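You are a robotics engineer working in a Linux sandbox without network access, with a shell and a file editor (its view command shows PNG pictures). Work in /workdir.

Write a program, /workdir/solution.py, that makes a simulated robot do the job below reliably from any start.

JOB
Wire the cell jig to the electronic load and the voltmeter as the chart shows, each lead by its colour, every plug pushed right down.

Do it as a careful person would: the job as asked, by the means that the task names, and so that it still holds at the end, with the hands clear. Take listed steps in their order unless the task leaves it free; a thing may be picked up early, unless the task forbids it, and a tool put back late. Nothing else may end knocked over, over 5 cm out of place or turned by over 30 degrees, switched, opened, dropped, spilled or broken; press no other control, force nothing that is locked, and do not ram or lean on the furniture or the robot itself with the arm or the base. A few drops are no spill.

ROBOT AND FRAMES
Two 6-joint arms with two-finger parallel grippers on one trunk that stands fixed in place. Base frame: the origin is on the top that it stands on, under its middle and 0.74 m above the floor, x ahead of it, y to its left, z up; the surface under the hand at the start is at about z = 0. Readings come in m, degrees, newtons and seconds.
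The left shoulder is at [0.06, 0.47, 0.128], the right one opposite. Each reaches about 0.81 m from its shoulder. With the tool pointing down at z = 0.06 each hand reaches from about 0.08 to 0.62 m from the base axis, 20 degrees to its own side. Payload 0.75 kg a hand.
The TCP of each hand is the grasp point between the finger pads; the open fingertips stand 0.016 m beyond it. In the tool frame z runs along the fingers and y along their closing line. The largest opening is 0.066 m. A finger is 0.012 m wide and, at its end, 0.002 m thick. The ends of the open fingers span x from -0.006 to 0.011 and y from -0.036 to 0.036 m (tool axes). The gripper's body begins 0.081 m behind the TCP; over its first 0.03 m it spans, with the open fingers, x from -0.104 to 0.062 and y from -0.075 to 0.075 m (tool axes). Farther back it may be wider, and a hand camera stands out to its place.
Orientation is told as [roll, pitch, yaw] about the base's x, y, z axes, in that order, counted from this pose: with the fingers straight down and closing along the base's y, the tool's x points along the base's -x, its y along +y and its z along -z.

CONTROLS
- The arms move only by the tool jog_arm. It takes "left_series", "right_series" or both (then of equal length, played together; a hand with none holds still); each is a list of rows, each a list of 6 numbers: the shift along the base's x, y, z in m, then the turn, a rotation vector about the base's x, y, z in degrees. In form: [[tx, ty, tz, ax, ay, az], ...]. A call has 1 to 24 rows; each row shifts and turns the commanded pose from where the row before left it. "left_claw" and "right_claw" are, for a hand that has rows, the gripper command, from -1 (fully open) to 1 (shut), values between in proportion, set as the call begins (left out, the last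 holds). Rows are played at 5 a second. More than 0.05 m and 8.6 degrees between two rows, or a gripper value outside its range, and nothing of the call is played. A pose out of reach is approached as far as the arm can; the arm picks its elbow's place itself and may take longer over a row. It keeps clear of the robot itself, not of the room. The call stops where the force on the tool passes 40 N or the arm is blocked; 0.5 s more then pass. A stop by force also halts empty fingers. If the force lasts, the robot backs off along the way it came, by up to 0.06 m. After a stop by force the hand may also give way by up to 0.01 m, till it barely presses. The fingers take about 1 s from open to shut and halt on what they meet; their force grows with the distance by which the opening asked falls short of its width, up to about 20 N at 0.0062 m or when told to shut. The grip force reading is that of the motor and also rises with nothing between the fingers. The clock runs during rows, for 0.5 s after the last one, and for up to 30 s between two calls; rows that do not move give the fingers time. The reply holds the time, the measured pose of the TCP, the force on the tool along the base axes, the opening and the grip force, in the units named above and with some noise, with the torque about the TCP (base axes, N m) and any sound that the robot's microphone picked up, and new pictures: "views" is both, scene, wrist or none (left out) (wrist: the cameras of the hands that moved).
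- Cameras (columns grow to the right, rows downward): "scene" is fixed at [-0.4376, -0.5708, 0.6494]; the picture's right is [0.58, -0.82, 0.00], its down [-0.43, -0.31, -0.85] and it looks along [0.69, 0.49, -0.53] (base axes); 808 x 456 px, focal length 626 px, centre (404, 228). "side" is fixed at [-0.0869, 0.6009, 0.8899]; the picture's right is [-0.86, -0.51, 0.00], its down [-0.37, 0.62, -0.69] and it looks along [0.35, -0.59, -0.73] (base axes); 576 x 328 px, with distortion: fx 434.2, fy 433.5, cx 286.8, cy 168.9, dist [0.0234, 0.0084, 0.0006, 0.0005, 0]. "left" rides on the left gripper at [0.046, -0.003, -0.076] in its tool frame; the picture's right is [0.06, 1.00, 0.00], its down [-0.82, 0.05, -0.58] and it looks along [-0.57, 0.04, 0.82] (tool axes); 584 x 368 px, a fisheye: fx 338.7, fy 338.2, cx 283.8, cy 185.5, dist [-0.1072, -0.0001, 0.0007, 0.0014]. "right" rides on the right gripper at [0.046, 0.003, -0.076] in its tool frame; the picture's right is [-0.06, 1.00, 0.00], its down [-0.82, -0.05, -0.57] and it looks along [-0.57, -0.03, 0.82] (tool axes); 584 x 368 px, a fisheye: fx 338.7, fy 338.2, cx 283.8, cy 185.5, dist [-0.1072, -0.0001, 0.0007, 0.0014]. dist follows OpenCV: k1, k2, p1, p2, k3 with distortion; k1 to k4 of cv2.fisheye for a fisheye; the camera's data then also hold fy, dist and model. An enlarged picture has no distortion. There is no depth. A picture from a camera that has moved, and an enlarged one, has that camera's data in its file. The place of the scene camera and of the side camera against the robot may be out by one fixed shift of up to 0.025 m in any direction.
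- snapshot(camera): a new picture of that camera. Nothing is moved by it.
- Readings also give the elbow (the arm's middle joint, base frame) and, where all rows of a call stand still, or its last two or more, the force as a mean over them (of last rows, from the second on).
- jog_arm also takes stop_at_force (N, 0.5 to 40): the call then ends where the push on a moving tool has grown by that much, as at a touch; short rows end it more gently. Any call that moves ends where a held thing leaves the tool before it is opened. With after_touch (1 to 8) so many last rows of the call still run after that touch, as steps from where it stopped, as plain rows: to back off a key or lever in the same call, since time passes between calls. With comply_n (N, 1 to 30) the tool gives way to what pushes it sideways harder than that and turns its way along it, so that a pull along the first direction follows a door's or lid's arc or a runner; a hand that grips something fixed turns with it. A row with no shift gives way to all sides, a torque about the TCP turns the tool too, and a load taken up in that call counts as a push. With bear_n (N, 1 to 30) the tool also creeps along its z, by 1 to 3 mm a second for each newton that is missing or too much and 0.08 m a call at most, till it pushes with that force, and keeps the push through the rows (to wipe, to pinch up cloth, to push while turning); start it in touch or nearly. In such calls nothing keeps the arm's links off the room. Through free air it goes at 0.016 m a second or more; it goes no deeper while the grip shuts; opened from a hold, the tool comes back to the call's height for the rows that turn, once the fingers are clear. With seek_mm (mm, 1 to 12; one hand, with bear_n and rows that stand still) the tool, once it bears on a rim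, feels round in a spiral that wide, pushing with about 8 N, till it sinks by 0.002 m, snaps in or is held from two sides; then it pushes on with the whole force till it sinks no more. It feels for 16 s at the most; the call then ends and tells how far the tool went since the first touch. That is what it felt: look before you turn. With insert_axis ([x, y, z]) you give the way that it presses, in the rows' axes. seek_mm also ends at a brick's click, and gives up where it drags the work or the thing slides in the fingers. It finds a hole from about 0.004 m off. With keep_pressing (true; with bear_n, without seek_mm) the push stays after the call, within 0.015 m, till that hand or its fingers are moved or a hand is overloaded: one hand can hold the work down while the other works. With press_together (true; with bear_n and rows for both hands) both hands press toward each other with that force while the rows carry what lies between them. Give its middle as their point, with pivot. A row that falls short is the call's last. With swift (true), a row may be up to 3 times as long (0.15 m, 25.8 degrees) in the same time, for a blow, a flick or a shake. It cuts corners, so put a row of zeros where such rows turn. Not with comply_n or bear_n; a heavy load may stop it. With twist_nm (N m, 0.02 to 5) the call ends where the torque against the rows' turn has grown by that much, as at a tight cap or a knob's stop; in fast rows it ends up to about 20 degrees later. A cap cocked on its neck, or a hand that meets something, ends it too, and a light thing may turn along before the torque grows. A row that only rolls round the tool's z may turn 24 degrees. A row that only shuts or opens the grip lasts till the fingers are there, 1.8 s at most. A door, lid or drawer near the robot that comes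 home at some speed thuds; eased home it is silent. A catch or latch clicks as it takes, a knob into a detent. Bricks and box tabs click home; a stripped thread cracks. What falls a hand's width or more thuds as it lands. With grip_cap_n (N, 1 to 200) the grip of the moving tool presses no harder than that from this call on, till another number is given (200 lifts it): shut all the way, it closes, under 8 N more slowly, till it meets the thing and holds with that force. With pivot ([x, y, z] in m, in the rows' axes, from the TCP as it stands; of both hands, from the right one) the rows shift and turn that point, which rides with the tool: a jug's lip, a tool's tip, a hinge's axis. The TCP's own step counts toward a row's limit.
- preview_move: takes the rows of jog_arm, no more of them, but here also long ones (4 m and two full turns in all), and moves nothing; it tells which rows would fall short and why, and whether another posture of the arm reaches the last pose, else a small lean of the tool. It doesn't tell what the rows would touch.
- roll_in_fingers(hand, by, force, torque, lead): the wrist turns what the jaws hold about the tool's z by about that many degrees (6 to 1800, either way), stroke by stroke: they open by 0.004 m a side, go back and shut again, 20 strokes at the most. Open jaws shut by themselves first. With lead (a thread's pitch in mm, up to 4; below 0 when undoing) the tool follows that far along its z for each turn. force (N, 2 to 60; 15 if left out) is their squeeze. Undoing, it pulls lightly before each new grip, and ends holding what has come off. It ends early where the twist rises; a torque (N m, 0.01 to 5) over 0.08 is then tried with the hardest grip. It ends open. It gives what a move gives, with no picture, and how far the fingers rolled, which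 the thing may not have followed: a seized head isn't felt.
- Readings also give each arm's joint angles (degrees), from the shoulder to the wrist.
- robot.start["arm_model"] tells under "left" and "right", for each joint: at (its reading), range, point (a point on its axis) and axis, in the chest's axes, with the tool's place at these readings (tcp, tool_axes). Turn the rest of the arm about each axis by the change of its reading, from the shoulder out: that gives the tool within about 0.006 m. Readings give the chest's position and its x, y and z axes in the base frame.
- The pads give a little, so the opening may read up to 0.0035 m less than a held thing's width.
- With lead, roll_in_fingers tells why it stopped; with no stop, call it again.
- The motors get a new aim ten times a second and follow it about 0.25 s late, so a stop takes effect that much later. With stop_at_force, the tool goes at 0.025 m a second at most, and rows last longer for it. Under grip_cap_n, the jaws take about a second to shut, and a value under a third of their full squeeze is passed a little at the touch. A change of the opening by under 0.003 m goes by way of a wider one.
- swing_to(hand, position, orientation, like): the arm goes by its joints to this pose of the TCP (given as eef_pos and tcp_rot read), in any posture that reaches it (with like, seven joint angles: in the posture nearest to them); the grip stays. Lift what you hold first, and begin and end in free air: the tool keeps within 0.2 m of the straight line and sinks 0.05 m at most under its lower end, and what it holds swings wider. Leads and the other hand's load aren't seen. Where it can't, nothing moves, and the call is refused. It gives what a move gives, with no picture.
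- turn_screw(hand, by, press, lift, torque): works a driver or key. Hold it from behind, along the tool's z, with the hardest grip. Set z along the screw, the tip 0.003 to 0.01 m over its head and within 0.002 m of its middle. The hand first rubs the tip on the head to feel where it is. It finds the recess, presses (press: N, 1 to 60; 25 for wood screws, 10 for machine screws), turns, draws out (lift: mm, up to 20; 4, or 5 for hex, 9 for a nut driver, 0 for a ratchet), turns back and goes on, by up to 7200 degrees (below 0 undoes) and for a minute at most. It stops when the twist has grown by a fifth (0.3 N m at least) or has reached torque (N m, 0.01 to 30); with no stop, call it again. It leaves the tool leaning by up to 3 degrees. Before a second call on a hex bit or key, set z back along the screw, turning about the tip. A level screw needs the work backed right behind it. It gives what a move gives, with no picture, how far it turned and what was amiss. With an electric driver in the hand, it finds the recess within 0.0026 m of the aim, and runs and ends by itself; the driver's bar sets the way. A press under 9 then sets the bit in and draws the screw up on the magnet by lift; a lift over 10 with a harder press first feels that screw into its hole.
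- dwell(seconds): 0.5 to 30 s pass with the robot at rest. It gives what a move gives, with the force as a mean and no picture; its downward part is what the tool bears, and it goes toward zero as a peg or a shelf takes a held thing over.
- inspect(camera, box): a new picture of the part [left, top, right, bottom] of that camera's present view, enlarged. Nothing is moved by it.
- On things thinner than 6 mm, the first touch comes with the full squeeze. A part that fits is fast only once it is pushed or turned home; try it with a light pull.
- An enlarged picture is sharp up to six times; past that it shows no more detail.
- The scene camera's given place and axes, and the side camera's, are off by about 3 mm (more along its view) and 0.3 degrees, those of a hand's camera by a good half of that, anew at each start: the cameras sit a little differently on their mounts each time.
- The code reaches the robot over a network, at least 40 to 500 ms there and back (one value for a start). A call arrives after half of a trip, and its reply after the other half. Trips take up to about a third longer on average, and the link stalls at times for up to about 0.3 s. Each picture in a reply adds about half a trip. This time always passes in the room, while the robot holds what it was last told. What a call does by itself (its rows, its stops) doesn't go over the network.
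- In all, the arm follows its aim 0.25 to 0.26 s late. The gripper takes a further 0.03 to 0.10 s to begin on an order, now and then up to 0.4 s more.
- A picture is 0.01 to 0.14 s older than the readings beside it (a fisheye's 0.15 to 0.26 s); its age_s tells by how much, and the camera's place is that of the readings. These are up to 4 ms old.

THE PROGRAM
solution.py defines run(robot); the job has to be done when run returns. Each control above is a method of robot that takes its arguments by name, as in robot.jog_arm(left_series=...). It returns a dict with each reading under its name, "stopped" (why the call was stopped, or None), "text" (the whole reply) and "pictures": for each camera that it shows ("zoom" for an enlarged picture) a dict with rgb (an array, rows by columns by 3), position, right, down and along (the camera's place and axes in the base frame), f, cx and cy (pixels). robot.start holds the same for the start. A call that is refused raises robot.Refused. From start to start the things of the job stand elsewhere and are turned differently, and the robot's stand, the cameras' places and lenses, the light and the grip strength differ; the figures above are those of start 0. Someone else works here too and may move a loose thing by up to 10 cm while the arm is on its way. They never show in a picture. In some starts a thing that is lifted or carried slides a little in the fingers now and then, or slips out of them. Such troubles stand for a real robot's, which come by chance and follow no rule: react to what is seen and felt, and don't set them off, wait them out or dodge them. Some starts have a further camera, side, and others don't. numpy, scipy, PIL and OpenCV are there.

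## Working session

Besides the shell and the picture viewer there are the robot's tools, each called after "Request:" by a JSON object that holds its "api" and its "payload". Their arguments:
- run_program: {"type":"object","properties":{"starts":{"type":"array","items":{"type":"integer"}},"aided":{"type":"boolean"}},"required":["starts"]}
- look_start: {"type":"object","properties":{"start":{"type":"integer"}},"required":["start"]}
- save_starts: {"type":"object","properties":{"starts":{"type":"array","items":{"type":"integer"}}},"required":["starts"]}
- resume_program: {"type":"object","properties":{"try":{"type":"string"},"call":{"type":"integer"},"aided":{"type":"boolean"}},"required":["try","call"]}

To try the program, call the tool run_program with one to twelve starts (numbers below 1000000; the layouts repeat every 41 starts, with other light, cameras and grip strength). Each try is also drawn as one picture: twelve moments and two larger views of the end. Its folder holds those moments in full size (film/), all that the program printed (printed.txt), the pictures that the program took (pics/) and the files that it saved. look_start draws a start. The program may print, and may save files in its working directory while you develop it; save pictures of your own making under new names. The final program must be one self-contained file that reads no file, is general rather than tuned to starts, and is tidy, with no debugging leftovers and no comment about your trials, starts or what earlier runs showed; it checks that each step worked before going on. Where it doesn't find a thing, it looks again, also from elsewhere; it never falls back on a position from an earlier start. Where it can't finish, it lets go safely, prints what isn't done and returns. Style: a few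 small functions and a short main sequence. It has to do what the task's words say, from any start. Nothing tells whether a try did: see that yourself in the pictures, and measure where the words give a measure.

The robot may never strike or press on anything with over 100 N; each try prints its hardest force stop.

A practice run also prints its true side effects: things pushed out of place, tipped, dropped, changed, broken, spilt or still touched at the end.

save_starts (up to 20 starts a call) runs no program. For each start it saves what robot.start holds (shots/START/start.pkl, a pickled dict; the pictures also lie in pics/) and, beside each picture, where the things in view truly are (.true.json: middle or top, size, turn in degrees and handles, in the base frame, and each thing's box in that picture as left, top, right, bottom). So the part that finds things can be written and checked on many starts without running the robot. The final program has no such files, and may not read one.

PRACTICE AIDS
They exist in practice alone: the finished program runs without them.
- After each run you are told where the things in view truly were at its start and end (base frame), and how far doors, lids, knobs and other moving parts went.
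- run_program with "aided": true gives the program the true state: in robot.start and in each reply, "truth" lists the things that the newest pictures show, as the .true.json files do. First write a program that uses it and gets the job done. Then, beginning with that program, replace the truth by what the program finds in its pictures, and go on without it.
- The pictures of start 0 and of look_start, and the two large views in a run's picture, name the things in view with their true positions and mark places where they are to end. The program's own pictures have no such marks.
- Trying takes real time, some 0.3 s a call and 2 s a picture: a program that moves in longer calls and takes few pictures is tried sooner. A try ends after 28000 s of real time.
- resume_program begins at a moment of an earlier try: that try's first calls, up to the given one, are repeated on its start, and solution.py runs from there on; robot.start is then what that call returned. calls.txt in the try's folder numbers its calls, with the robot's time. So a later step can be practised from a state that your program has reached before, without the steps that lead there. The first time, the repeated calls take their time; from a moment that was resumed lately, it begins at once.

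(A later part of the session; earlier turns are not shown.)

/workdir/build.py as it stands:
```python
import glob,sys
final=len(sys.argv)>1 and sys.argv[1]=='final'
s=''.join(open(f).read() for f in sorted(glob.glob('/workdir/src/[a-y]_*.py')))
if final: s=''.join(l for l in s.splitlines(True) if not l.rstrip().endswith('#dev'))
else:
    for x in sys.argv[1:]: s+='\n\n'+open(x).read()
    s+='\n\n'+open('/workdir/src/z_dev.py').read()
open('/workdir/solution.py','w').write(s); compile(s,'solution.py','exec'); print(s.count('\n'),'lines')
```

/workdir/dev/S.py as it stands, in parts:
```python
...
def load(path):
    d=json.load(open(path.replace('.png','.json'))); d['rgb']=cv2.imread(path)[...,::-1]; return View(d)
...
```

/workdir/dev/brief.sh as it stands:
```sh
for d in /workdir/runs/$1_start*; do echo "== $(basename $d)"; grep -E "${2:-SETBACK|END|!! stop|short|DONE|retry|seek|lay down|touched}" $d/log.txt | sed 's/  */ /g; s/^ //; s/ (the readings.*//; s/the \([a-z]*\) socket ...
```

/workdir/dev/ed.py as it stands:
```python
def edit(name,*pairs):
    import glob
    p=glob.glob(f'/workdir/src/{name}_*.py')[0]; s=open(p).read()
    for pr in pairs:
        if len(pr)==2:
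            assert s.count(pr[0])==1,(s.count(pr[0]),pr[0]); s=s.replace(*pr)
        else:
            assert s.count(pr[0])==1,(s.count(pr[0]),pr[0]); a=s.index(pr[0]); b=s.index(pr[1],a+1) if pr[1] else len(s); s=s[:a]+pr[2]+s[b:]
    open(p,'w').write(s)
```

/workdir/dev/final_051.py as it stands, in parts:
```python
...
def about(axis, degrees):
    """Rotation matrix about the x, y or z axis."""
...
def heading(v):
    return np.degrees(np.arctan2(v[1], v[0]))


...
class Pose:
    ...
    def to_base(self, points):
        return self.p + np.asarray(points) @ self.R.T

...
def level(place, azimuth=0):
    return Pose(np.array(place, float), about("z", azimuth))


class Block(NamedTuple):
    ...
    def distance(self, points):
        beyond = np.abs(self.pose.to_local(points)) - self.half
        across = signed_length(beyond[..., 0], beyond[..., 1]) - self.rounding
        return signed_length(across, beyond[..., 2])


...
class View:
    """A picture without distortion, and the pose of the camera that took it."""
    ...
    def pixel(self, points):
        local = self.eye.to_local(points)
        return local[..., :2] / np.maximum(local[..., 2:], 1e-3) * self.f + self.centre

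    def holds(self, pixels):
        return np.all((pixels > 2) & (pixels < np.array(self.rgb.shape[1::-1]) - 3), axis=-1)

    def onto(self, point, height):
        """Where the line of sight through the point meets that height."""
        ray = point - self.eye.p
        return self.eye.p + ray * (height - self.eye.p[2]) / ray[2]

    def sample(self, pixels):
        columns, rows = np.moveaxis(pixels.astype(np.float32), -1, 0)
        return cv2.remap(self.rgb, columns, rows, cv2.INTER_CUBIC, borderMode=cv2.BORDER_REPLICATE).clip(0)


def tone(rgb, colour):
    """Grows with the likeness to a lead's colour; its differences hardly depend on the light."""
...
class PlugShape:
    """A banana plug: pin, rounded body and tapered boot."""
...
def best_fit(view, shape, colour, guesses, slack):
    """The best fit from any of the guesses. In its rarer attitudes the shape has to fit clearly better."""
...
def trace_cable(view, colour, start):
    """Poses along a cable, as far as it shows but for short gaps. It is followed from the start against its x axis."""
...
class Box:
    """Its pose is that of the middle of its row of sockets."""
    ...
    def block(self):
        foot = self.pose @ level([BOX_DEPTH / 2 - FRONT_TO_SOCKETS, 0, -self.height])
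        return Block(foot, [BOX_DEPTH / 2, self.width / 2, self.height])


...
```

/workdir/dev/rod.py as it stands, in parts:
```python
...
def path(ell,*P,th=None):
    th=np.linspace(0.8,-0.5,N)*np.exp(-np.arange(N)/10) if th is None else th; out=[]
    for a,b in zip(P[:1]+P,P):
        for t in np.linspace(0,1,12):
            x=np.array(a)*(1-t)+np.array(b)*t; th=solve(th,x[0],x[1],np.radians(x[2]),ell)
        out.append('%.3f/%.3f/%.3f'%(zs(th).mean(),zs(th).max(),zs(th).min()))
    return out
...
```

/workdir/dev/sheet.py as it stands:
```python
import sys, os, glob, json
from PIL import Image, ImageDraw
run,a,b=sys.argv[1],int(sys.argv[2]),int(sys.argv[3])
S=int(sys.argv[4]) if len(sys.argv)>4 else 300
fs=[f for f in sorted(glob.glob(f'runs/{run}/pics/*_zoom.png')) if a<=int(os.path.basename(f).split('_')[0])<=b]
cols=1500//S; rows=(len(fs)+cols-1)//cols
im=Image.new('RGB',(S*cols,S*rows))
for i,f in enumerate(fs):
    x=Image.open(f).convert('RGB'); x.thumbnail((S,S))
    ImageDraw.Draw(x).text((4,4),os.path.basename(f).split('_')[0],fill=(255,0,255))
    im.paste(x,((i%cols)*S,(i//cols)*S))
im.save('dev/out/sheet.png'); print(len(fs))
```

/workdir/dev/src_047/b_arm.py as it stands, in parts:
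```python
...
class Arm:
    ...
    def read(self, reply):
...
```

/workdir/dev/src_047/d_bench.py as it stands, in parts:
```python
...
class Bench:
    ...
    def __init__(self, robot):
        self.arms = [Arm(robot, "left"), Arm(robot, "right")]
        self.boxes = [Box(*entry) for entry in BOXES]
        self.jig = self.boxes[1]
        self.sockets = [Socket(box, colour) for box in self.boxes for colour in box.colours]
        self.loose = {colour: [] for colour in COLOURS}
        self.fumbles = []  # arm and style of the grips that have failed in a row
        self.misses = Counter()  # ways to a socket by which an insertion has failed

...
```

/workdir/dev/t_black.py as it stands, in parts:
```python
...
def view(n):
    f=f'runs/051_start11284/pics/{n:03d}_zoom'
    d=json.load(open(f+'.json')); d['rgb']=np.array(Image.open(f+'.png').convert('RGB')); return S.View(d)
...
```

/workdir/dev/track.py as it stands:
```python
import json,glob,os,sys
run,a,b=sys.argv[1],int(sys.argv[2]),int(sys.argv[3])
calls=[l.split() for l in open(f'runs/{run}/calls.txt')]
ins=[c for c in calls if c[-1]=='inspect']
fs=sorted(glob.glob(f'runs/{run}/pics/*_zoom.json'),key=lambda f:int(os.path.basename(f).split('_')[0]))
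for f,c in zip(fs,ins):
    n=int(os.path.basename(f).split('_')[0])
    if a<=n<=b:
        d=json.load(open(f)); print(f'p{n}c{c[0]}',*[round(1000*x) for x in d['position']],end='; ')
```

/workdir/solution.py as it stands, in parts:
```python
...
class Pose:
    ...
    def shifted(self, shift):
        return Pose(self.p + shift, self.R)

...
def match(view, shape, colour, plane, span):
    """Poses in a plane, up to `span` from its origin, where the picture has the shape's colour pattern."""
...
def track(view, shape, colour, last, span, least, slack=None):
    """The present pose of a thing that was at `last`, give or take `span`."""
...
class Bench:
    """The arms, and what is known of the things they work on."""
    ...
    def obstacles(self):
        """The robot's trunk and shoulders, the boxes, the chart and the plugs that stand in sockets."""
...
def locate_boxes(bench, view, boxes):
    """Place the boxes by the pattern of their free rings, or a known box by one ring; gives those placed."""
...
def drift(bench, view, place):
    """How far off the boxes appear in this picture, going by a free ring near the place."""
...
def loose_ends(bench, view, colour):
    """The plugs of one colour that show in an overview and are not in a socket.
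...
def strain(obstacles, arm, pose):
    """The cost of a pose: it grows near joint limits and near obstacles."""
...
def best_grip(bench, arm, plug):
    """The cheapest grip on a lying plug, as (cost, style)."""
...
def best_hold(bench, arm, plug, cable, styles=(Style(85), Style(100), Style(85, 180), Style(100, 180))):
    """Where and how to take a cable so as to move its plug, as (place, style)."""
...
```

View /workdir/dev/out/sheet.png

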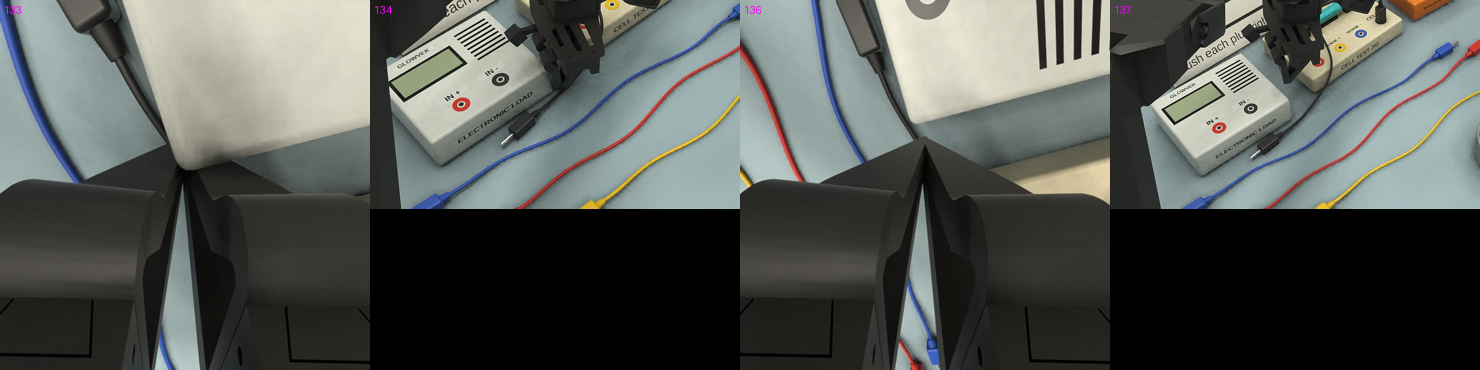

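```bash
cd /workdir && nproc && cat > dev/t_contrast.py <<'E'
import json,numpy as np,sys,glob,os,pickle,cv2
sys.path.insert(0,'/workdir/dev')
from PIL import Image
from scipy import ndimage
import final_051 as S
from multiprocessing import Pool
cv2.setNumThreads(1)
T={}
for f in glob.glob('/workdir/shots/*/pics/*.true.json'):
    k=int(f.split('/')[3])%41; d=json.load(open(f)); d=d if isinstance(d,list) else d.get('things',d)
    for t in d: T.setdefault(k,{})[t['name'],round(t['centre'][1],1) if 'banana' in t['name'] else 0]=t
def match2(view, shape, colour, plane, span):
    cell = 0.0015
    steps = np.arange(-span - 0.03, span + 0.03, cell)
    grid = plane.to_base(np.stack(np.meshgrid(steps, steps, [0], indexing="ij"), axis=-1)[:, :, 0])
    pixels = view.pixel(grid)
    tones = cv2.GaussianBlur(S.tone(view.sample(pixels), colour), (0, 0), 0.6)
    filled = cv2.morphologyEx(tones, cv2.MORPH_CLOSE, np.ones((7, 7), np.uint8))
    usable = view.holds(pixels) & (np.linalg.norm(grid - plane.p, axis=-1) < span)
    relief = cv2.morphologyEx(tones, cv2.MORPH_TOPHAT, np.ones((17, 17), np.uint8))
    cells = np.argwhere(usable & (cv2.blur(relief, (9, 9)) > 0.1))
    scores = np.zeros(tones.shape + (len(shape.headings),))
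    for k, angle in enumerate(shape.headings):
        inside, outside = (
            np.sort(ndimage.map_coordinates(m, (cells[:, None] + points[:, :2] / cell).T, order=1), axis=0)
            for m,points in ((filled,shape.inside @ S.about("z", -angle)), (tones,shape.outside @ S.about("z", -angle))))
        scores[cells[:, 0], cells[:, 1], k] = inside[shape.hidden:][:4].mean(axis=0) - outside[-4:].mean(axis=0)
    best, turns = scores.max(axis=2), np.take(shape.headings, scores.argmax(axis=2))
    peaks = np.argwhere((best > 0.12) & (best == ndimage.maximum_filter(best, 17)))
    return [(S.Pose(grid[i, j], plane.R @ S.about("z", turns[i, j])), best[i, j]) for i, j in peaks]
def job(f):
    k=int(f.split('start')[1].split('/')[0])%41
    d=json.load(open(f)); d['rgb']=np.array(Image.open(f[:-4]+'png').convert('RGB')); v=S.View(d)
    boxes=[]
    for e,name in zip(S.BOXES,('electronic load','cell test jig','bench voltmeter')):
        t=T[k].get((name,0))
        if not t: return []
        b=S.Box(*e); b.pose=S.level([t['centre'][0]-0.042,t['centre'][1],b.height]); boxes.append(b)
    out=[]
    colour='black'
    P=[np.array(t['centre']) for (n,_),t in T[k].items() if n==colour+' banana plug']
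    for mi,m in enumerate((S.match,match2)):
        for g,c in m(v,S.PlugShape,colour,S.level([0.22,v.eye.p[1],S.LYING]),0.3):
            p,a=S.best_fit(v,S.PlugShape,colour,[g],S.PlugShape.slack)
            sup=max(b.height*(b.block.distance(v.onto(p.p,b.height))<0.001) for b in boxes)
            pl=S.level(v.onto(p.p,sup+S.LYING),S.heading(p.R[:,0]))
            cab=S.trace_cable(v,colour,pl@S.level([-S.BOOT_END,0,0]))
            out.append((f,mi,c,a-0.19*(sup>0 or len(cab)<4),min(np.linalg.norm((pl.p-q)[:2]) for q in P),pl.p))
    return out
if __name__=='__main__':
    fs=[]
    for r in sorted(glob.glob('/workdir/runs/04[12457]_*')+glob.glob('/workdir/runs/051_*')):
        for f in sorted(glob.glob(r+'/pics/0[0-5]*_zoom.json')):
            z=json.load(open(f))['position'][2]
            if z<0.235: break
            if z>0.38: fs.append(f)
    fs=fs[::2]; print(len(fs))
    with Pool(os.cpu_count()) as p: R=sum(p.map(job,fs,4),[])
    pickle.dump(R,open('/workdir/dev/out/contrast.pkl','wb'))
    for mi in (0,1):
        for lo,hi in ((.12,.18),(.18,.25),(.25,.35),(.35,9)):
            r=[x for x in R if x[1]==mi and lo<x[2]<=hi]
            print(mi,lo,hi,'cands',len(r),'true',sum(x[3]>.46 and x[4]<.055 for x in r),'false',sorted(round(x[3],2) for x in r if x[3]>.46 and x[4]>=.055))
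E
OMP_NUM_THREADS=1 OPENBLAS_NUM_THREADS=1 timeout 570 python dev/t_contrast.py | sed 's/np.float64//g'
```

```text
2
239multiprocessing.pool.RemoteTraceback: 
"""
Traceback (most recent call last):
  File "/workdir/dev/t_contrast.py", line 36, in job
    t=T[k].get((name,0))
      ~^^^
KeyError: 40
"""

The above exception was the direct cause of the following exception:

Traceback (most recent call last):
  File "/workdir/dev/t_contrast.py", line 58, in <module>
    with Pool(os.cpu_count()) as p: R=sum(p.map(job,fs,4),[])
                                          ~~~~~^^^^^^^^^^
KeyError: 40
```

```bash
cd /workdir && sed -i "s/t=T\[k\].get((name,0))/t=T.get(k,{}).get((name,0))/" dev/t_contrast.py && time OMP_NUM_THREADS=1 OPENBLAS_NUM_THREADS=1 timeout 570 python dev/t_contrast.py | sed 's/np.float64//g'; python - <<'E'
import sys; sys.path.insert(0,'dev')
from t_contrast import *
for n in [104,107,117,140,174,177,186,188,195,206,212,224]:
    f=f'runs/051_start11284/pics/{n:03d}_zoom.json'
    print(n,[(x[1],round(float(x[2]),2),round(float(x[3]),2)) for x in job(f) if x[4]<0.05])
E
```

```text
239
0 0.12 0.18 cands 588 true 2 false [(0.47), (0.47), (0.48), (0.48), (0.54), (0.56)]
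0 0.18 0.25 cands 119 true 1 false [(0.48), (0.48)]
0 0.25 0.35 cands 39 true 9 false []
0 0.35 9 cands 306 true 143 false []
1 0.12 0.18 cands 1108 true 3 false [(0.46), (0.47), (0.47), (0.47), (0.48), (0.48), (0.48), (0.49), (0.5), (0.5), (0.51), (0.52), (0.56)]
1 0.18 0.25 cands 346 true 1 false [(0.46), (0.47), (0.48), (0.48)]
1 0.25 0.35 cands 145 true 2 false [(0.48), (0.54)]
1 0.35 9 cands 603 true 152 false [(0.47), (0.47), (0.47), (0.55)]
104 [(0, 0.14, 0.19), (1, 0.15, 0.35)]
107 [(1, 0.2, 0.37)]
117 [(0, 0.27, 0.49), (1, 0.34, 0.45)]
140 [(1, 0.14, 0.07)]
174 [(1, 0.19, 0.31)]
177 [(1, 0.19, 0.32)]
186 [(0, 0.22, 0.39), (1, 0.29, 0.38)]
188 [(1, 0.18, 0.31)]
195 [(1, 0.21, 0.38)]
206 [(0, 0.13, 0.14), (1, 0.2, 0.31)]
212 [(0, 0.12, 0.43), (1, 0.18, 0.43), (1, 0.2, 0.12)]
224 [(0, 0.2, 0.4), (1, 0.26, 0.4), (1, 0.16, 0.12), (1, 0.22, 0.22)]
real	3m31.500s
user	6m44.295s
sys	0m3.612s
```

```bash
cd /workdir && python - <<'E'
import pickle
R=pickle.load(open('dev/out/contrast.pkl','rb'))
print('black',[(round(float(x[2]),2),round(float(x[3]-(0.25-x[2])),2),'T' if x[4]<.055 else 'F',(x[5]*1000).round().tolist()) for x in R if x[1]==0 and x[2]<=.25 and x[3]-(0.25-x[2])>0.41])
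s=open('dev/t_contrast.py').read()
s=s.replace("def job(f):","def job(a):\n    f,colour=a").replace("    colour='black'\n","").replace("enumerate((S.match,match2))","enumerate((S.match,))").replace("out.append((f,mi,","out.append((f,colour,")
s=s.replace("p.map(job,fs,4)","p.map(job,[(f,c) for f in fs for c in ('red','yellow','blue')],4)").replace('contrast.pkl','contrast2.pkl')
s=s[:s.index("    for mi in (0,1):\n        for lo")]+'''    for c in ('red','yellow','blue'):
        print(c,sum(x[1]==c and x[2]<=.25 for x in R),sum(x[1]==c and x[2]>.25 for x in R),[(round(float(x[2]),2),round(float(x[3]-(0.25-x[2])),2),'T' if x[4]<.055 else 'F',(x[5]*1000).round().tolist()) for x in R if x[1]==c and x[2]<=.25 and x[3]-(0.25-x[2])>0.43])
'''
open('dev/t_contrast2.py','w').write(s)
E
time OMP_NUM_THREADS=1 OPENBLAS_NUM_THREADS=1 timeout 570 python dev/t_contrast2.py; grep -n "def sightings" -A8 src/*.py; grep -n "def best_hold" -A10 src/*.py; grep -n "def take_cable" -A26 src/f_work.py
```

```text
black [(0.23, 0.55, 'T', [280.0, -245.0, 7.0]), (0.19, 0.42, 'F', [453.0, 97.0, 7.0]), (0.17, 0.46, 'F', [456.0, 92.0, 7.0]), (0.17, 0.45, 'T', [303.0, -149.0, 7.0]), (0.2, 0.42, 'F', [350.0, 25.0, 7.0]), (0.24, 0.42, 'F', [483.0, 172.0, 7.0]), (0.12, 0.44, 'F', [391.0, -98.0, 7.0])]
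239
red 11 211 []
yellow 46 168 []
blue 121 202 []
src/c_sight.py:217:def sightings(view, shape, colour, plane, span):
src/c_sight.py-218-    """All that may be things of that shape and colour near a plane, as (pose, agreement)."""
src/c_sight.py-219-    for guess, contrast in match(view, shape, colour, plane, span):
src/c_sight.py-220-        if contrast > 0.25:
src/c_sight.py-221-            found = best_fit(view, shape, colour, [guess], shape.slack); found[1] > 0.45 and note_fit(view, shape, found[0], contrast, found[1]); yield found; continue  #dev
src/c_sight.py-222-            yield best_fit(view, shape, colour, [guess], shape.slack)
src/c_sight.py-223-
src/c_sight.py-224-
src/c_sight.py-225-def track(view, shape, colour, last, span, least, slack=None):
src/e_plan.py:77:def best_hold(bench, arm, plug, cable, styles=(Style(85), Style(100), Style(85, 180), Style(100, 180))):
src/e_plan.py-78-    """Where and how to take a cable so as to move its plug, as (place, style)."""
src/e_plan.py-79-    def cost(option):
src/e_plan.py-80-        place, style = option
src/e_plan.py-81-        return (sum(strain(obstacles, arm, place @ style.pose(height)) for height in (0, 0.07))
src/e_plan.py-82-                + ((np.linalg.norm(place.p - plug.p) - 0.08) / 0.05) ** 2)
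src/e_plan.py-83-    obstacles = bench.obstacles()
src/e_plan.py-84-    return min(itertools.product(cable, styles), key=cost)
src/e_plan.py-85-
src/e_plan.py-86-
src/e_plan.py-87-def best_approach(bench, arm, socket, grip):
112:def take_cable(bench, arm, colour, end):
113-    """Lift the end of a lead by its cable; gives the pose of the TCP in the plug's frame."""
114-    place, style = best_hold(bench, arm, end, end.cable)
115-    bring(bench, arm, above(arm, place @ style.pose(0.07)), opening=FULL_OPENING)
116-    view = arm.look(WIDE)
117-    starts = [place @ level([0.025, y, 0]) for y in np.linspace(-0.04, 0.04, 41)]
118-    cable = max((trace_cable(view, colour, start) for start in starts), key=len)
119-    note("  retry: cable", mm(place.p), tuple(style), len(cable))  #dev
120-    if len(cable) < 4:
121-        raise Setback(f"lost sight of the {colour} cable")
122-    place, style = best_hold(bench, arm, end, cable[1:], [style])
123-    arm.steer(above(arm, place @ style.pose(0.055)), opening=0.034)
124-    for height in np.arange(0.03, -0.03, -min(0.006, 15 / arm.stiffness())):
125-        if lower(arm, place @ style.pose(height)):
126-            break
127-    arm.grip(0)
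128-    note("  closed w %.1f at" % (arm.width * 1000), mm(place.p))  #dev
129-    if arm.width < 0.001:
130-        raise Setback(f"no grip on the {colour} cable")
131-    arm.move(above(arm, arm.aim, 0.08), step=0.02)
132-    return style.pose().shifted([-np.linalg.norm(place.p - end.p), 0, 0])
133-
134-
135-def pick_up(bench, arm, colour, end):
136-    """Lift the end of a lead, by the plug if that can be; gives the pose of the TCP in the plug's frame."""
137-    plug, style = end, choose_grip(bench, arm, end)
138-    try:
real	1m1.898s
user	1m59.542s
sys	0m2.656s
```

```bash
cd /workdir && cat > dev/t_hold.py <<'E'
import json,numpy as np,sys,glob,os,pickle,types
sys.path.insert(0,'/workdir')
from PIL import Image
import solution as S
from solution import *
np.set_printoptions(precision=0,suppress=True)
def view(n):
    f=f'runs/051_start11284/pics/{n:03d}_zoom'
    d=json.load(open(f+'.json')); d['rgb']=np.array(Image.open(f+'.png').convert('RGB')); return S.View(d)
bench=Bench(types.SimpleNamespace(start=pickle.load(open('shots/9/start.pkl','rb'))))
ns=sorted(int(os.path.basename(f).split('_')[0]) for f in glob.glob('runs/051_start11284/pics/*_zoom.png'))
near=[n for n in ns[:12] if 0.23<view(n).eye.p[2]<0.3]
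for n,b in zip(near,reversed(bench.boxes)): locate_boxes(bench,view(n),[b]); print(b.name,b.pose.p*1000,round(heading(b.pose.R[:,0])))
[s for s in bench.sockets if s.box is bench.jig and s.colour=='black'][0].plugged=True
arm=bench.arms[0]
end=max(loose_ends(bench,view(117),'black'),key=lambda e:e.clarity); print('end',end.p*1000,end.clarity,len(end.cable))
place,style=best_hold(bench,arm,end,end.cable); print(place.p*1000,style)
v=view(120)
starts = [place @ level([0.025, y, 0]) for y in np.linspace(-0.04, 0.04, 41)]
cable = max((trace_cable(v, 'black', start) for start in starts), key=len)
d=drift(bench,v,place.p); print('drift',d*1000)
ob=bench.obstacles()
for c in cable[:12]: print(c.p*1000,round(heading(c.R[:,0])),'%.1f'%sum(strain(ob,arm,c@style.pose(h)) for h in (0,0.07)),'%.1f'%sum(strain(ob,arm,c.shifted(-d*[1,1,0])@style.pose(h)) for h in (0,0.07)),'%.1f'%(((np.linalg.norm(c.p-end.p)-0.08)/0.05)**2))
for n in (186,212,224): print(n,[(e.p*1000,round(float(e.clarity),2)) for e in loose_ends(bench,view(n),'black')])
print(best_grip(bench,arm,end))
E
python - <<'E'
import sys; sys.path.insert(0,'dev')
from ed import edit
edit('c',('''    """All that may be things of that shape and colour near a plane, as (pose, agreement)."""''','\n\ndef track(',
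'''    """All that may be things of that shape and colour near a plane, as (pose, agreement). Faint ones count less."""
    for guess, contrast in match(view, shape, colour, plane, span):
        pose, agreement = best_fit(view, shape, colour, [guess], shape.slack)
        yield pose, agreement - max(0, 0.27 - contrast)
'''))
E
python build.py final && python dev/t_hold.py
```

```text
1321 lines
voltmeter [ 307. -168.   40.] -3
jig [314.  25.  34.] -3
load [304. 251.  46.] -8
end [278. 236.   7.] 0.6822914098654133 43
[285. 147.   7.] Style(pitch=100, yaw=0, roll=0)
drift [-15.  -3.  -3.]
[280. 165.   7.] 57 2.4 5.3 0.0
[276. 158.   7.] 63 0.5 1.7 0.0
[273. 151.   7.] 66 0.9 0.7 0.0
[271. 143.   7.] 75 2.0 1.4 0.1
[270. 135.   7.] 78 3.5 3.5 0.2
[268. 127.   7.] 81 3.9 6.3 0.3
[268. 119.   7.] 87 4.2 6.5 0.5
[268. 111.   7.] 87 4.2 7.0 0.8
[268. 103.   7.] 93 4.8 7.6 1.1
[269.  95.   7.] 96 5.5 8.8 1.5
[270.  87.   7.] 99 7.3 11.1 1.9
[273.  80.   7.] 105 9.5 13.5 2.3
186 [(array([282., 241.,   7.]), 0.54)]
212 [(array([287., 233.,   7.]), 0.47)]
224 [(array([283., 239.,   7.]), 0.52)]
(np.float64(16.05527569858519), Style(pitch=126, yaw=-24, roll=-14))
```

```bash
cd /workdir && python - <<'E'
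import sys; sys.path.insert(0,'dev')
from ed import edit
edit('d',('''        self.misses = Counter()''','''        self.bad_holds = []  # places where a grip on a cable has failed
        self.misses = Counter()'''))
edit('e',('''                + ((np.linalg.norm(place.p - plug.p) - 0.08) / 0.05) ** 2)
''','''                + ((np.linalg.norm(place.p - plug.p) - 0.08) / 0.05) ** 2
                + sum(3 for bad in bench.bad_holds if np.linalg.norm(place.p - bad) < 0.012))
'''))
edit('f',('''    place, style = best_hold(bench, arm, end, cable[1:], [style])
''','''    shift = drift(bench, view, place.p) * [1, 1, 0]
    place = best_hold(bench, arm, end, [pose.shifted(-shift) for pose in cable[1:]], [style])[0].shifted(shift)
'''),('''    if arm.width < 0.001:
        raise''','''    if arm.width < 0.001:
        bench.bad_holds.append(place.p - shift)
        raise'''))
E
python build.py final; python dev/track.py 051_start11289 290 450
```

```text
1325 lines
p291c253 171 -71 217; p293c255 142 -54 161; p296c258 143 -62 125; p298c260 144 -62 108; p301c263 144 -60 181; p304c265 121 84 122; p306c267 154 93 104; p308c269 167 99 88; p312c273 211 111 84; p314c275 211 111 79; p316c277 209 112 75; p318c279 208 112 74; p320c281 208 112 71; p334c294 211 113 65; p342c301 144 327 424; p344c303 149 330 216; p346c305 141 335 152; p349c308 140 339 115; p351c310 140 338 106; p353c312 139 338 104; p355c314 139 340 102; p359c317 133 339 186; p361c319 233 315 196; p363c321 226 312 182; p365c323 206 317 160; p369c327 231 309 159; p371c329 229 310 153; p373c331 229 311 145; p381c338 230 309 134; p392c349 234 309 137; p403c359 230 310 156; p411c367 205 270 424; p413c369 220 273 278; p415c371 153 328 420; p418c373 170 331 218; p420c375 164 330 154; p423c378 163 329 120; p425c380 160 327 107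; p427c382 159 328 104; p429c384 159 328 101; p432c387 159 328 187; p434c389 131 235 132; p436c391 136 228 106; p438c393 158 236 87; p443c397 205 256 83; p445c399 205 256 80; p447c401 204 255 75; p449c403 203 255 74; 
```

```bash
cd /workdir && python dev/sheet.py 051_start11289 355 413 250
```

```text
13
```

View /workdir/dev/out/sheet.png

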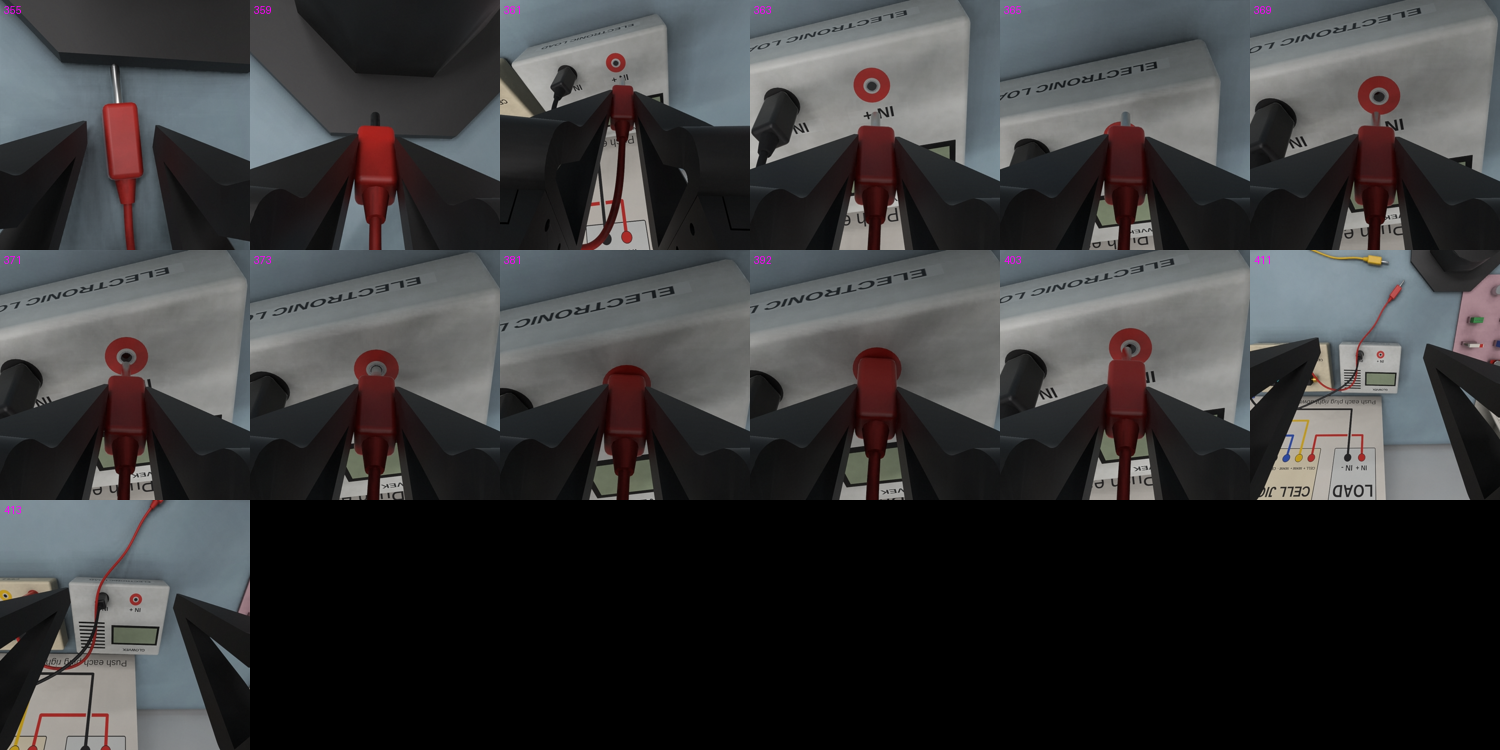

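```bash
cd /workdir && python build.py
```

```text
1409 lines
```

Request:
{"api": "run_program", "payload": {"starts": [11284,10288,10265,10259], "aided": true}}

```text
start 11284: the program ran to its end; ended at 592 s after 477 calls; force stops 0; side effects: none; picture: runs/053_start11284/film.png
truly, at the start (base frame, m): red test lead middle [0.166, 0.096, 0.003]; red banana plug middle [0.167, 0.32, 0.007], turned -98.0 degrees; red banana plug middle [0.165, -0.127, 0.007], turned -99.0 degrees; black test lead middle [0.234, 0.02, 0.003]; black banana plug middle [0.253, 0.242, 0.007], turned -126.0 degrees; black banana plug middle [0.232, -0.203, 0.007], turned -103.0 degrees; yellow test lead middle [0.106, 0.03, 0.003]; yellow banana plug middle [0.115, 0.253, 0.007], turned -99.0 degrees; yellow banana plug middle [0.098, -0.194, 0.007], turned -101.0 degrees; blue test lead middle [0.215, 0.137, 0.003]; blue banana plug middle [0.234, 0.36, 0.007], turned -106.0 degrees; blue banana plug middle [0.197, -0.086, 0.007], turned -105.0 degrees; bench voltmeter middle [0.34, -0.167, 0.02], turned -96.0 degrees; electronic load middle [0.33, 0.242, 0.023], turned -93.0 degrees; cell test jig middle [0.342, 0.025, 0.029], turned -90.0 degrees; wiring chart middle [0.532, 0.053, 0.133], turned -90.0 degrees
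truly, at the end (base frame, m): red test lead middle [0.351, 0.158, 0.119]; red banana plug middle [0.29, 0.269, 0.058], turned -174.0 degrees; red banana plug middle [0.3, 0.091, 0.046], turned 1.0 degrees; black test lead middle [0.337, 0.105, 0.123]; black banana plug middle [0.287, 0.219, 0.058], turned -84.0 degrees; black banana plug middle [0.3, -0.041, 0.046], turned -4.0 degrees; yellow test lead middle [0.297, -0.091, 0.095]; yellow banana plug middle [0.3, 0.047, 0.046], turned -180.0 degrees; yellow banana plug middle [0.296, -0.187, 0.052], turned -4.0 degrees; blue test lead middle [0.284, -0.067, 0.06]; blue banana plug middle [0.3, 0.003, 0.046], turned 165.0 degrees; blue banana plug middle [0.301, -0.138, 0.052], turned -9.0 degrees; electronic load middle [0.33, 0.242, 0.023], turned -93.0 degrees; cell sensing card middle [0.283, 0.483, 0.026], turned -90.0 degrees; green terminal plug middle [0.225, 0.483, 0.019], turned -90.0 degrees; cell sensing card middle [0.345, 0.483, 0.026], turned 90.0 degrees

start 10288: the program ran to its end; ended at 606 s after 469 calls; force stops 0; side effects: none; picture: runs/053_start10288/film.png
truly, at the start (base frame, m): red test lead middle [0.193, -0.051, 0.003]; red banana plug middle [0.166, 0.17, 0.007], turned -81.0 degrees; red banana plug middle [0.23, -0.272, 0.007], turned -135.0 degrees; black test lead middle [0.283, -0.142, 0.003]; black banana plug middle [0.284, 0.082, 0.007], turned -98.0 degrees; black banana plug middle [0.282, -0.365, 0.007], turned -99.0 degrees; yellow test lead middle [0.165, -0.05, 0.004]; yellow banana plug middle [0.218, 0.165, 0.007], turned -9.0 degrees; yellow banana plug middle [0.142, -0.269, 0.007], turned 175.0 degrees; blue test lead middle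 [0.216, -0.198, 0.003]; blue banana plug middle [0.236, 0.025, 0.007], turned -119.0 degrees; blue banana plug middle [0.197, -0.42, 0.007], turned -127.0 degrees; red clock module middle [0.395, 0.413, 0.016], turned 90.0 degrees; blue relay middle [0.333, 0.413, 0.024], turned -90.0 degrees; cell sensing card middle [0.395, 0.333, 0.026], turned 90.0 degrees; yellow blade fuse middle [0.275, 0.413, 0.018], turned -90.0 degrees
truly, at the end (base frame, m): red test lead middle [0.397, 0.012, 0.13]; red banana plug middle [0.339, 0.122, 0.058], turned 175.0 degrees; red banana plug middle [0.35, -0.058, 0.046], turned -12.0 degrees; black test lead middle [0.387, -0.046, 0.13]; black banana plug middle [0.337, 0.072, 0.058], turned -91.0 degrees; black banana plug middle [0.349, -0.19, 0.046], turned -7.0 degrees; yellow test lead middle [0.36, -0.242, 0.146]; yellow banana plug middle [0.35, -0.102, 0.046], turned 170.0 degrees; yellow banana plug middle [0.337, -0.372, 0.052], turned -32.0 degrees; blue test lead middle [0.397, -0.247, 0.136]; blue banana plug middle [0.349, -0.146, 0.046], turned 179.0 degrees; blue banana plug middle [0.334, -0.322, 0.052], turned -22.0 degrees; green terminal plug middle [0.275, 0.333, 0.019], turned -90.0 degrees; silver knob middle [0.21, 0.373, 0.014], turned 90.0 degrees; cell sensing card middle [0.333, 0.333, 0.026], turned -90.0 degrees; yellow blade fuse middle [0.275, 0.413, 0.018], turned -90.0 degrees

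start 10265: the program ran to its end; ended at 632 s after 463 calls; force stops 0; side effects: none; picture: runs/053_start10265/film.png
truly, at the start (base frame, m): red test lead middle [0.135, 0.137, 0.003]; red banana plug middle [0.123, 0.36, 0.007], turned -89.0 degrees; red banana plug middle [0.134, -0.087, 0.007], turned -104.0 degrees; black test lead middle [0.244, 0.097, 0.003]; black banana plug middle [0.236, 0.32, 0.007], turned -95.0 degrees; black banana plug middle [0.252, -0.127, 0.007], turned -96.0 degrees; yellow test lead middle [0.078, 0.059, 0.003]; yellow banana plug middle [0.066, 0.282, 0.007], turned -94.0 degrees; yellow banana plug middle [0.089, -0.165, 0.007], turned -95.0 degrees; blue test lead middle [0.164, 0.043, 0.003]; blue banana plug middle [0.175, 0.266, 0.007], turned -100.0 degrees; blue banana plug middle [0.153, -0.18, 0.007], turned -100.0 degrees; cell test jig middle [0.342, 0.075, 0.029], turned -90.0 degrees; bench voltmeter middle [0.343, -0.129, 0.02], turned -92.0 degrees; wiring chart middle [0.524, 0.075, 0.133], turned -90.0 degrees; electronic load middle [0.329, 0.275, 0.023], turned -93.0 degrees
truly, at the end (base frame, m): red test lead middle [0.299, 0.236, 0.082]; red banana plug middle [0.288, 0.302, 0.058], turned -81.0 degrees; red banana plug middle [0.3, 0.141, 0.046], turned 22.0 degrees; black test lead middle [0.351, 0.127, 0.105]; black banana plug middle [0.286, 0.252, 0.058], turned 180.0 degrees; black banana plug middle [0.3, 0.009, 0.046], turned -13.0 degrees; yellow test lead middle [0.333, -0.038, 0.143]; yellow banana plug middle [0.3, 0.097, 0.046], turned 179.0 degrees; yellow banana plug middle [0.3, -0.153, 0.052], turned -3.0 degrees; blue test lead middle [0.345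, -0.035, 0.151]; blue banana plug middle [0.3, 0.053, 0.046], turned 165.0 degrees; blue banana plug middle [0.302, -0.103, 0.052], turned -3.0 degrees; electronic load middle [0.329, 0.275, 0.023], turned -93.0 degrees; cell sensing card middle [0.283, 0.533, 0.026], turned -90.0 degrees; green terminal plug middle [0.225, 0.533, 0.019], turned -90.0 degrees; cell sensing card middle [0.345, 0.533, 0.026], turned 90.0 degrees

start 10259: the program ran to its end; ended at 560 s after 460 calls; force stops 0; side effects: none; picture: runs/053_start10259/film.png
truly, at the start (base frame, m): red test lead middle [0.166, 0.096, 0.003]; red banana plug middle [0.168, 0.32, 0.007], turned -98.0 degrees; red banana plug middle [0.165, -0.127, 0.007], turned -99.0 degrees; black test lead middle [0.234, 0.02, 0.003]; black banana plug middle [0.254, 0.242, 0.007], turned -126.0 degrees; black banana plug middle [0.232, -0.203, 0.007], turned -103.0 degrees; yellow test lead middle [0.106, 0.03, 0.003]; yellow banana plug middle [0.115, 0.253, 0.007], turned -100.0 degrees; yellow banana plug middle [0.098, -0.194, 0.007], turned -101.0 degrees; blue test lead middle [0.215, 0.137, 0.003]; blue banana plug middle [0.235, 0.359, 0.007], turned -106.0 degrees; blue banana plug middle [0.197, -0.086, 0.007], turned -105.0 degrees; bench voltmeter middle [0.34, -0.167, 0.02], turned -96.0 degrees; electronic load middle [0.33, 0.242, 0.023], turned -93.0 degrees; cell test jig middle [0.342, 0.025, 0.029], turned -90.0 degrees; wiring chart middle [0.532, 0.052, 0.133], turned -90.0 degrees
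truly, at the end (base frame, m): red test lead middle [0.345, 0.156, 0.129]; red banana plug middle [0.29, 0.269, 0.058], turned -174.0 degrees; red banana plug middle [0.3, 0.091, 0.046], turned 1.0 degrees; black test lead middle [0.338, 0.097, 0.131]; black banana plug middle [0.287, 0.219, 0.058], turned -164.0 degrees; black banana plug middle [0.3, -0.041, 0.046], turned -3.0 degrees; yellow test lead middle [0.299, -0.093, 0.095]; yellow banana plug middle [0.3, 0.047, 0.046], turned -180.0 degrees; yellow banana plug middle [0.296, -0.187, 0.052], turned -4.0 degrees; blue test lead middle [0.28, -0.07, 0.06]; blue banana plug middle [0.3, 0.003, 0.046], turned 161.0 degrees; blue banana plug middle [0.301, -0.138, 0.052], turned -4.0 degrees; electronic load middle [0.33, 0.242, 0.023], turned -93.0 degrees; cell sensing card middle [0.283, 0.483, 0.026], turned -90.0 degrees; green terminal plug middle [0.225, 0.483, 0.019], turned -90.0 degrees; cell sensing card middle [0.345, 0.483, 0.026], turned 90.0 degrees
```

```bash
cd /workdir && bash dev/brief.sh 053 "SETBACK|!! stop|retry|seek|lay down|closed w.* at|END" 130
```

```text
== 053_start10259
87 retry: cable [276.2 153.2 7.0] (100, 0, 0) 43
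97 closed w 2.4 at [269.0 149.8 7.0]
98 lay down at [190.0 210.0 6.9] ypr[115 0.0 0.0]
460 END wall 937 cpu 47
== 053_start10265
296 retry: cable [201.5 312.9 7.0] (85, 0, 0) 44
315 closed w 1.2 at [207.9 303.5 7.0]
316 lay down at [130.0 330.0 6.9] ypr[114 0.0 0.0]
463 END wall 993 cpu 46
== 053_start10288
95 retry: cable [315.1 -15.2 6.9] (85, 0, 0) 44
106 closed w 1.5 at [308.2 -4.8 6.9]
107 lay down at [190.0 30.0 6.9] ypr[127 0.0 0.0]
469 END wall 961 cpu 49
== 053_start11284
94 retry: cable [283.3 152.3 7.0] (100, 0, 0) 44
104 closed w 2.0 at [270.1 155.0 7.0]
105 lay down at [190.0 210.0 6.9] ypr[116 0.0 0.0]
477 END wall 997 cpu 50
```

```bash
cd /workdir && grep -h "closed w.* at" runs/*/log.txt | awk '{print $5}' | sort -n | uniq -c | tr '\n' ';' | sed 's/  */ /g'; echo; grep -h "closed w.* miss" runs/*/log.txt | awk '$5<3{print $5}' | sort -n | uniq -c | tr '\n' ';'| sed 's/  */ /g'; echo; grep -n "width [<>] 0.001" src/*.py
```

```text
 20 0.0; 1 1.1; 2 1.2; 2 1.4; 1 1.5; 4 1.6; 2 1.7; 3 1.8; 2 1.9; 10 2.0; 4 2.1; 4 2.2; 2 2.3; 5 2.4; 4 2.5; 1 2.6; 2 2.7; 1 3.1; 1 13.0;
 1 1.9;
src/f_work.py:130:    if arm.width < 0.001:
src/f_work.py:383:                if grip and arm.width > 0.001:
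```

```bash
cd /workdir && python - <<'E'
import sys; sys.path.insert(0,'dev')
from ed import edit
edit('f',('arm.width < 0.001:','arm.width < EMPTY:'),('arm.width > 0.001:','arm.width > EMPTY:'),
('GRIP_OPENING = 0.028\n','GRIP_OPENING = 0.028\nEMPTY = 0.0005  # shut fingers that read less hold not even a cable\n'))
E
python build.py final && python -c "import solution" && awk 'length>120' solution.py; diff dev/final_051.py solution.py | grep '^>' ; cp solution.py dev/final_054.py; cp -r src dev/src_054; grep -n -i -E "truth|note\(|open\(|#dev" solution.py; ls runs | grep -c -E "start123[0-9][0-9]$"
```

```text
1326 lines
>     """All that may be things of that shape and colour near a plane, as (pose, agreement). Faint ones count less."""
>         pose, agreement = best_fit(view, shape, colour, [guess], shape.slack)
>         yield pose, agreement - max(0, 0.27 - contrast)
>         self.bad_holds = []  # places where a grip on a cable has failed
>                 + ((np.linalg.norm(place.p - plug.p) - 0.08) / 0.05) ** 2
>                 + sum(3 for bad in bench.bad_holds if np.linalg.norm(place.p - bad) < 0.012))
> EMPTY = 0.0005  # shut fingers that read less hold not even a cable
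>     shift = drift(bench, view, place.p) * [1, 1, 0]
>     place = best_hold(bench, arm, end, [pose.shifted(-shift) for pose in cable[1:]], [style])[0].shifted(shift)
>     if arm.width < EMPTY:
>         bench.bad_holds.append(place.p - shift)
>                 if grip and arm.width > EMPTY:
0
```

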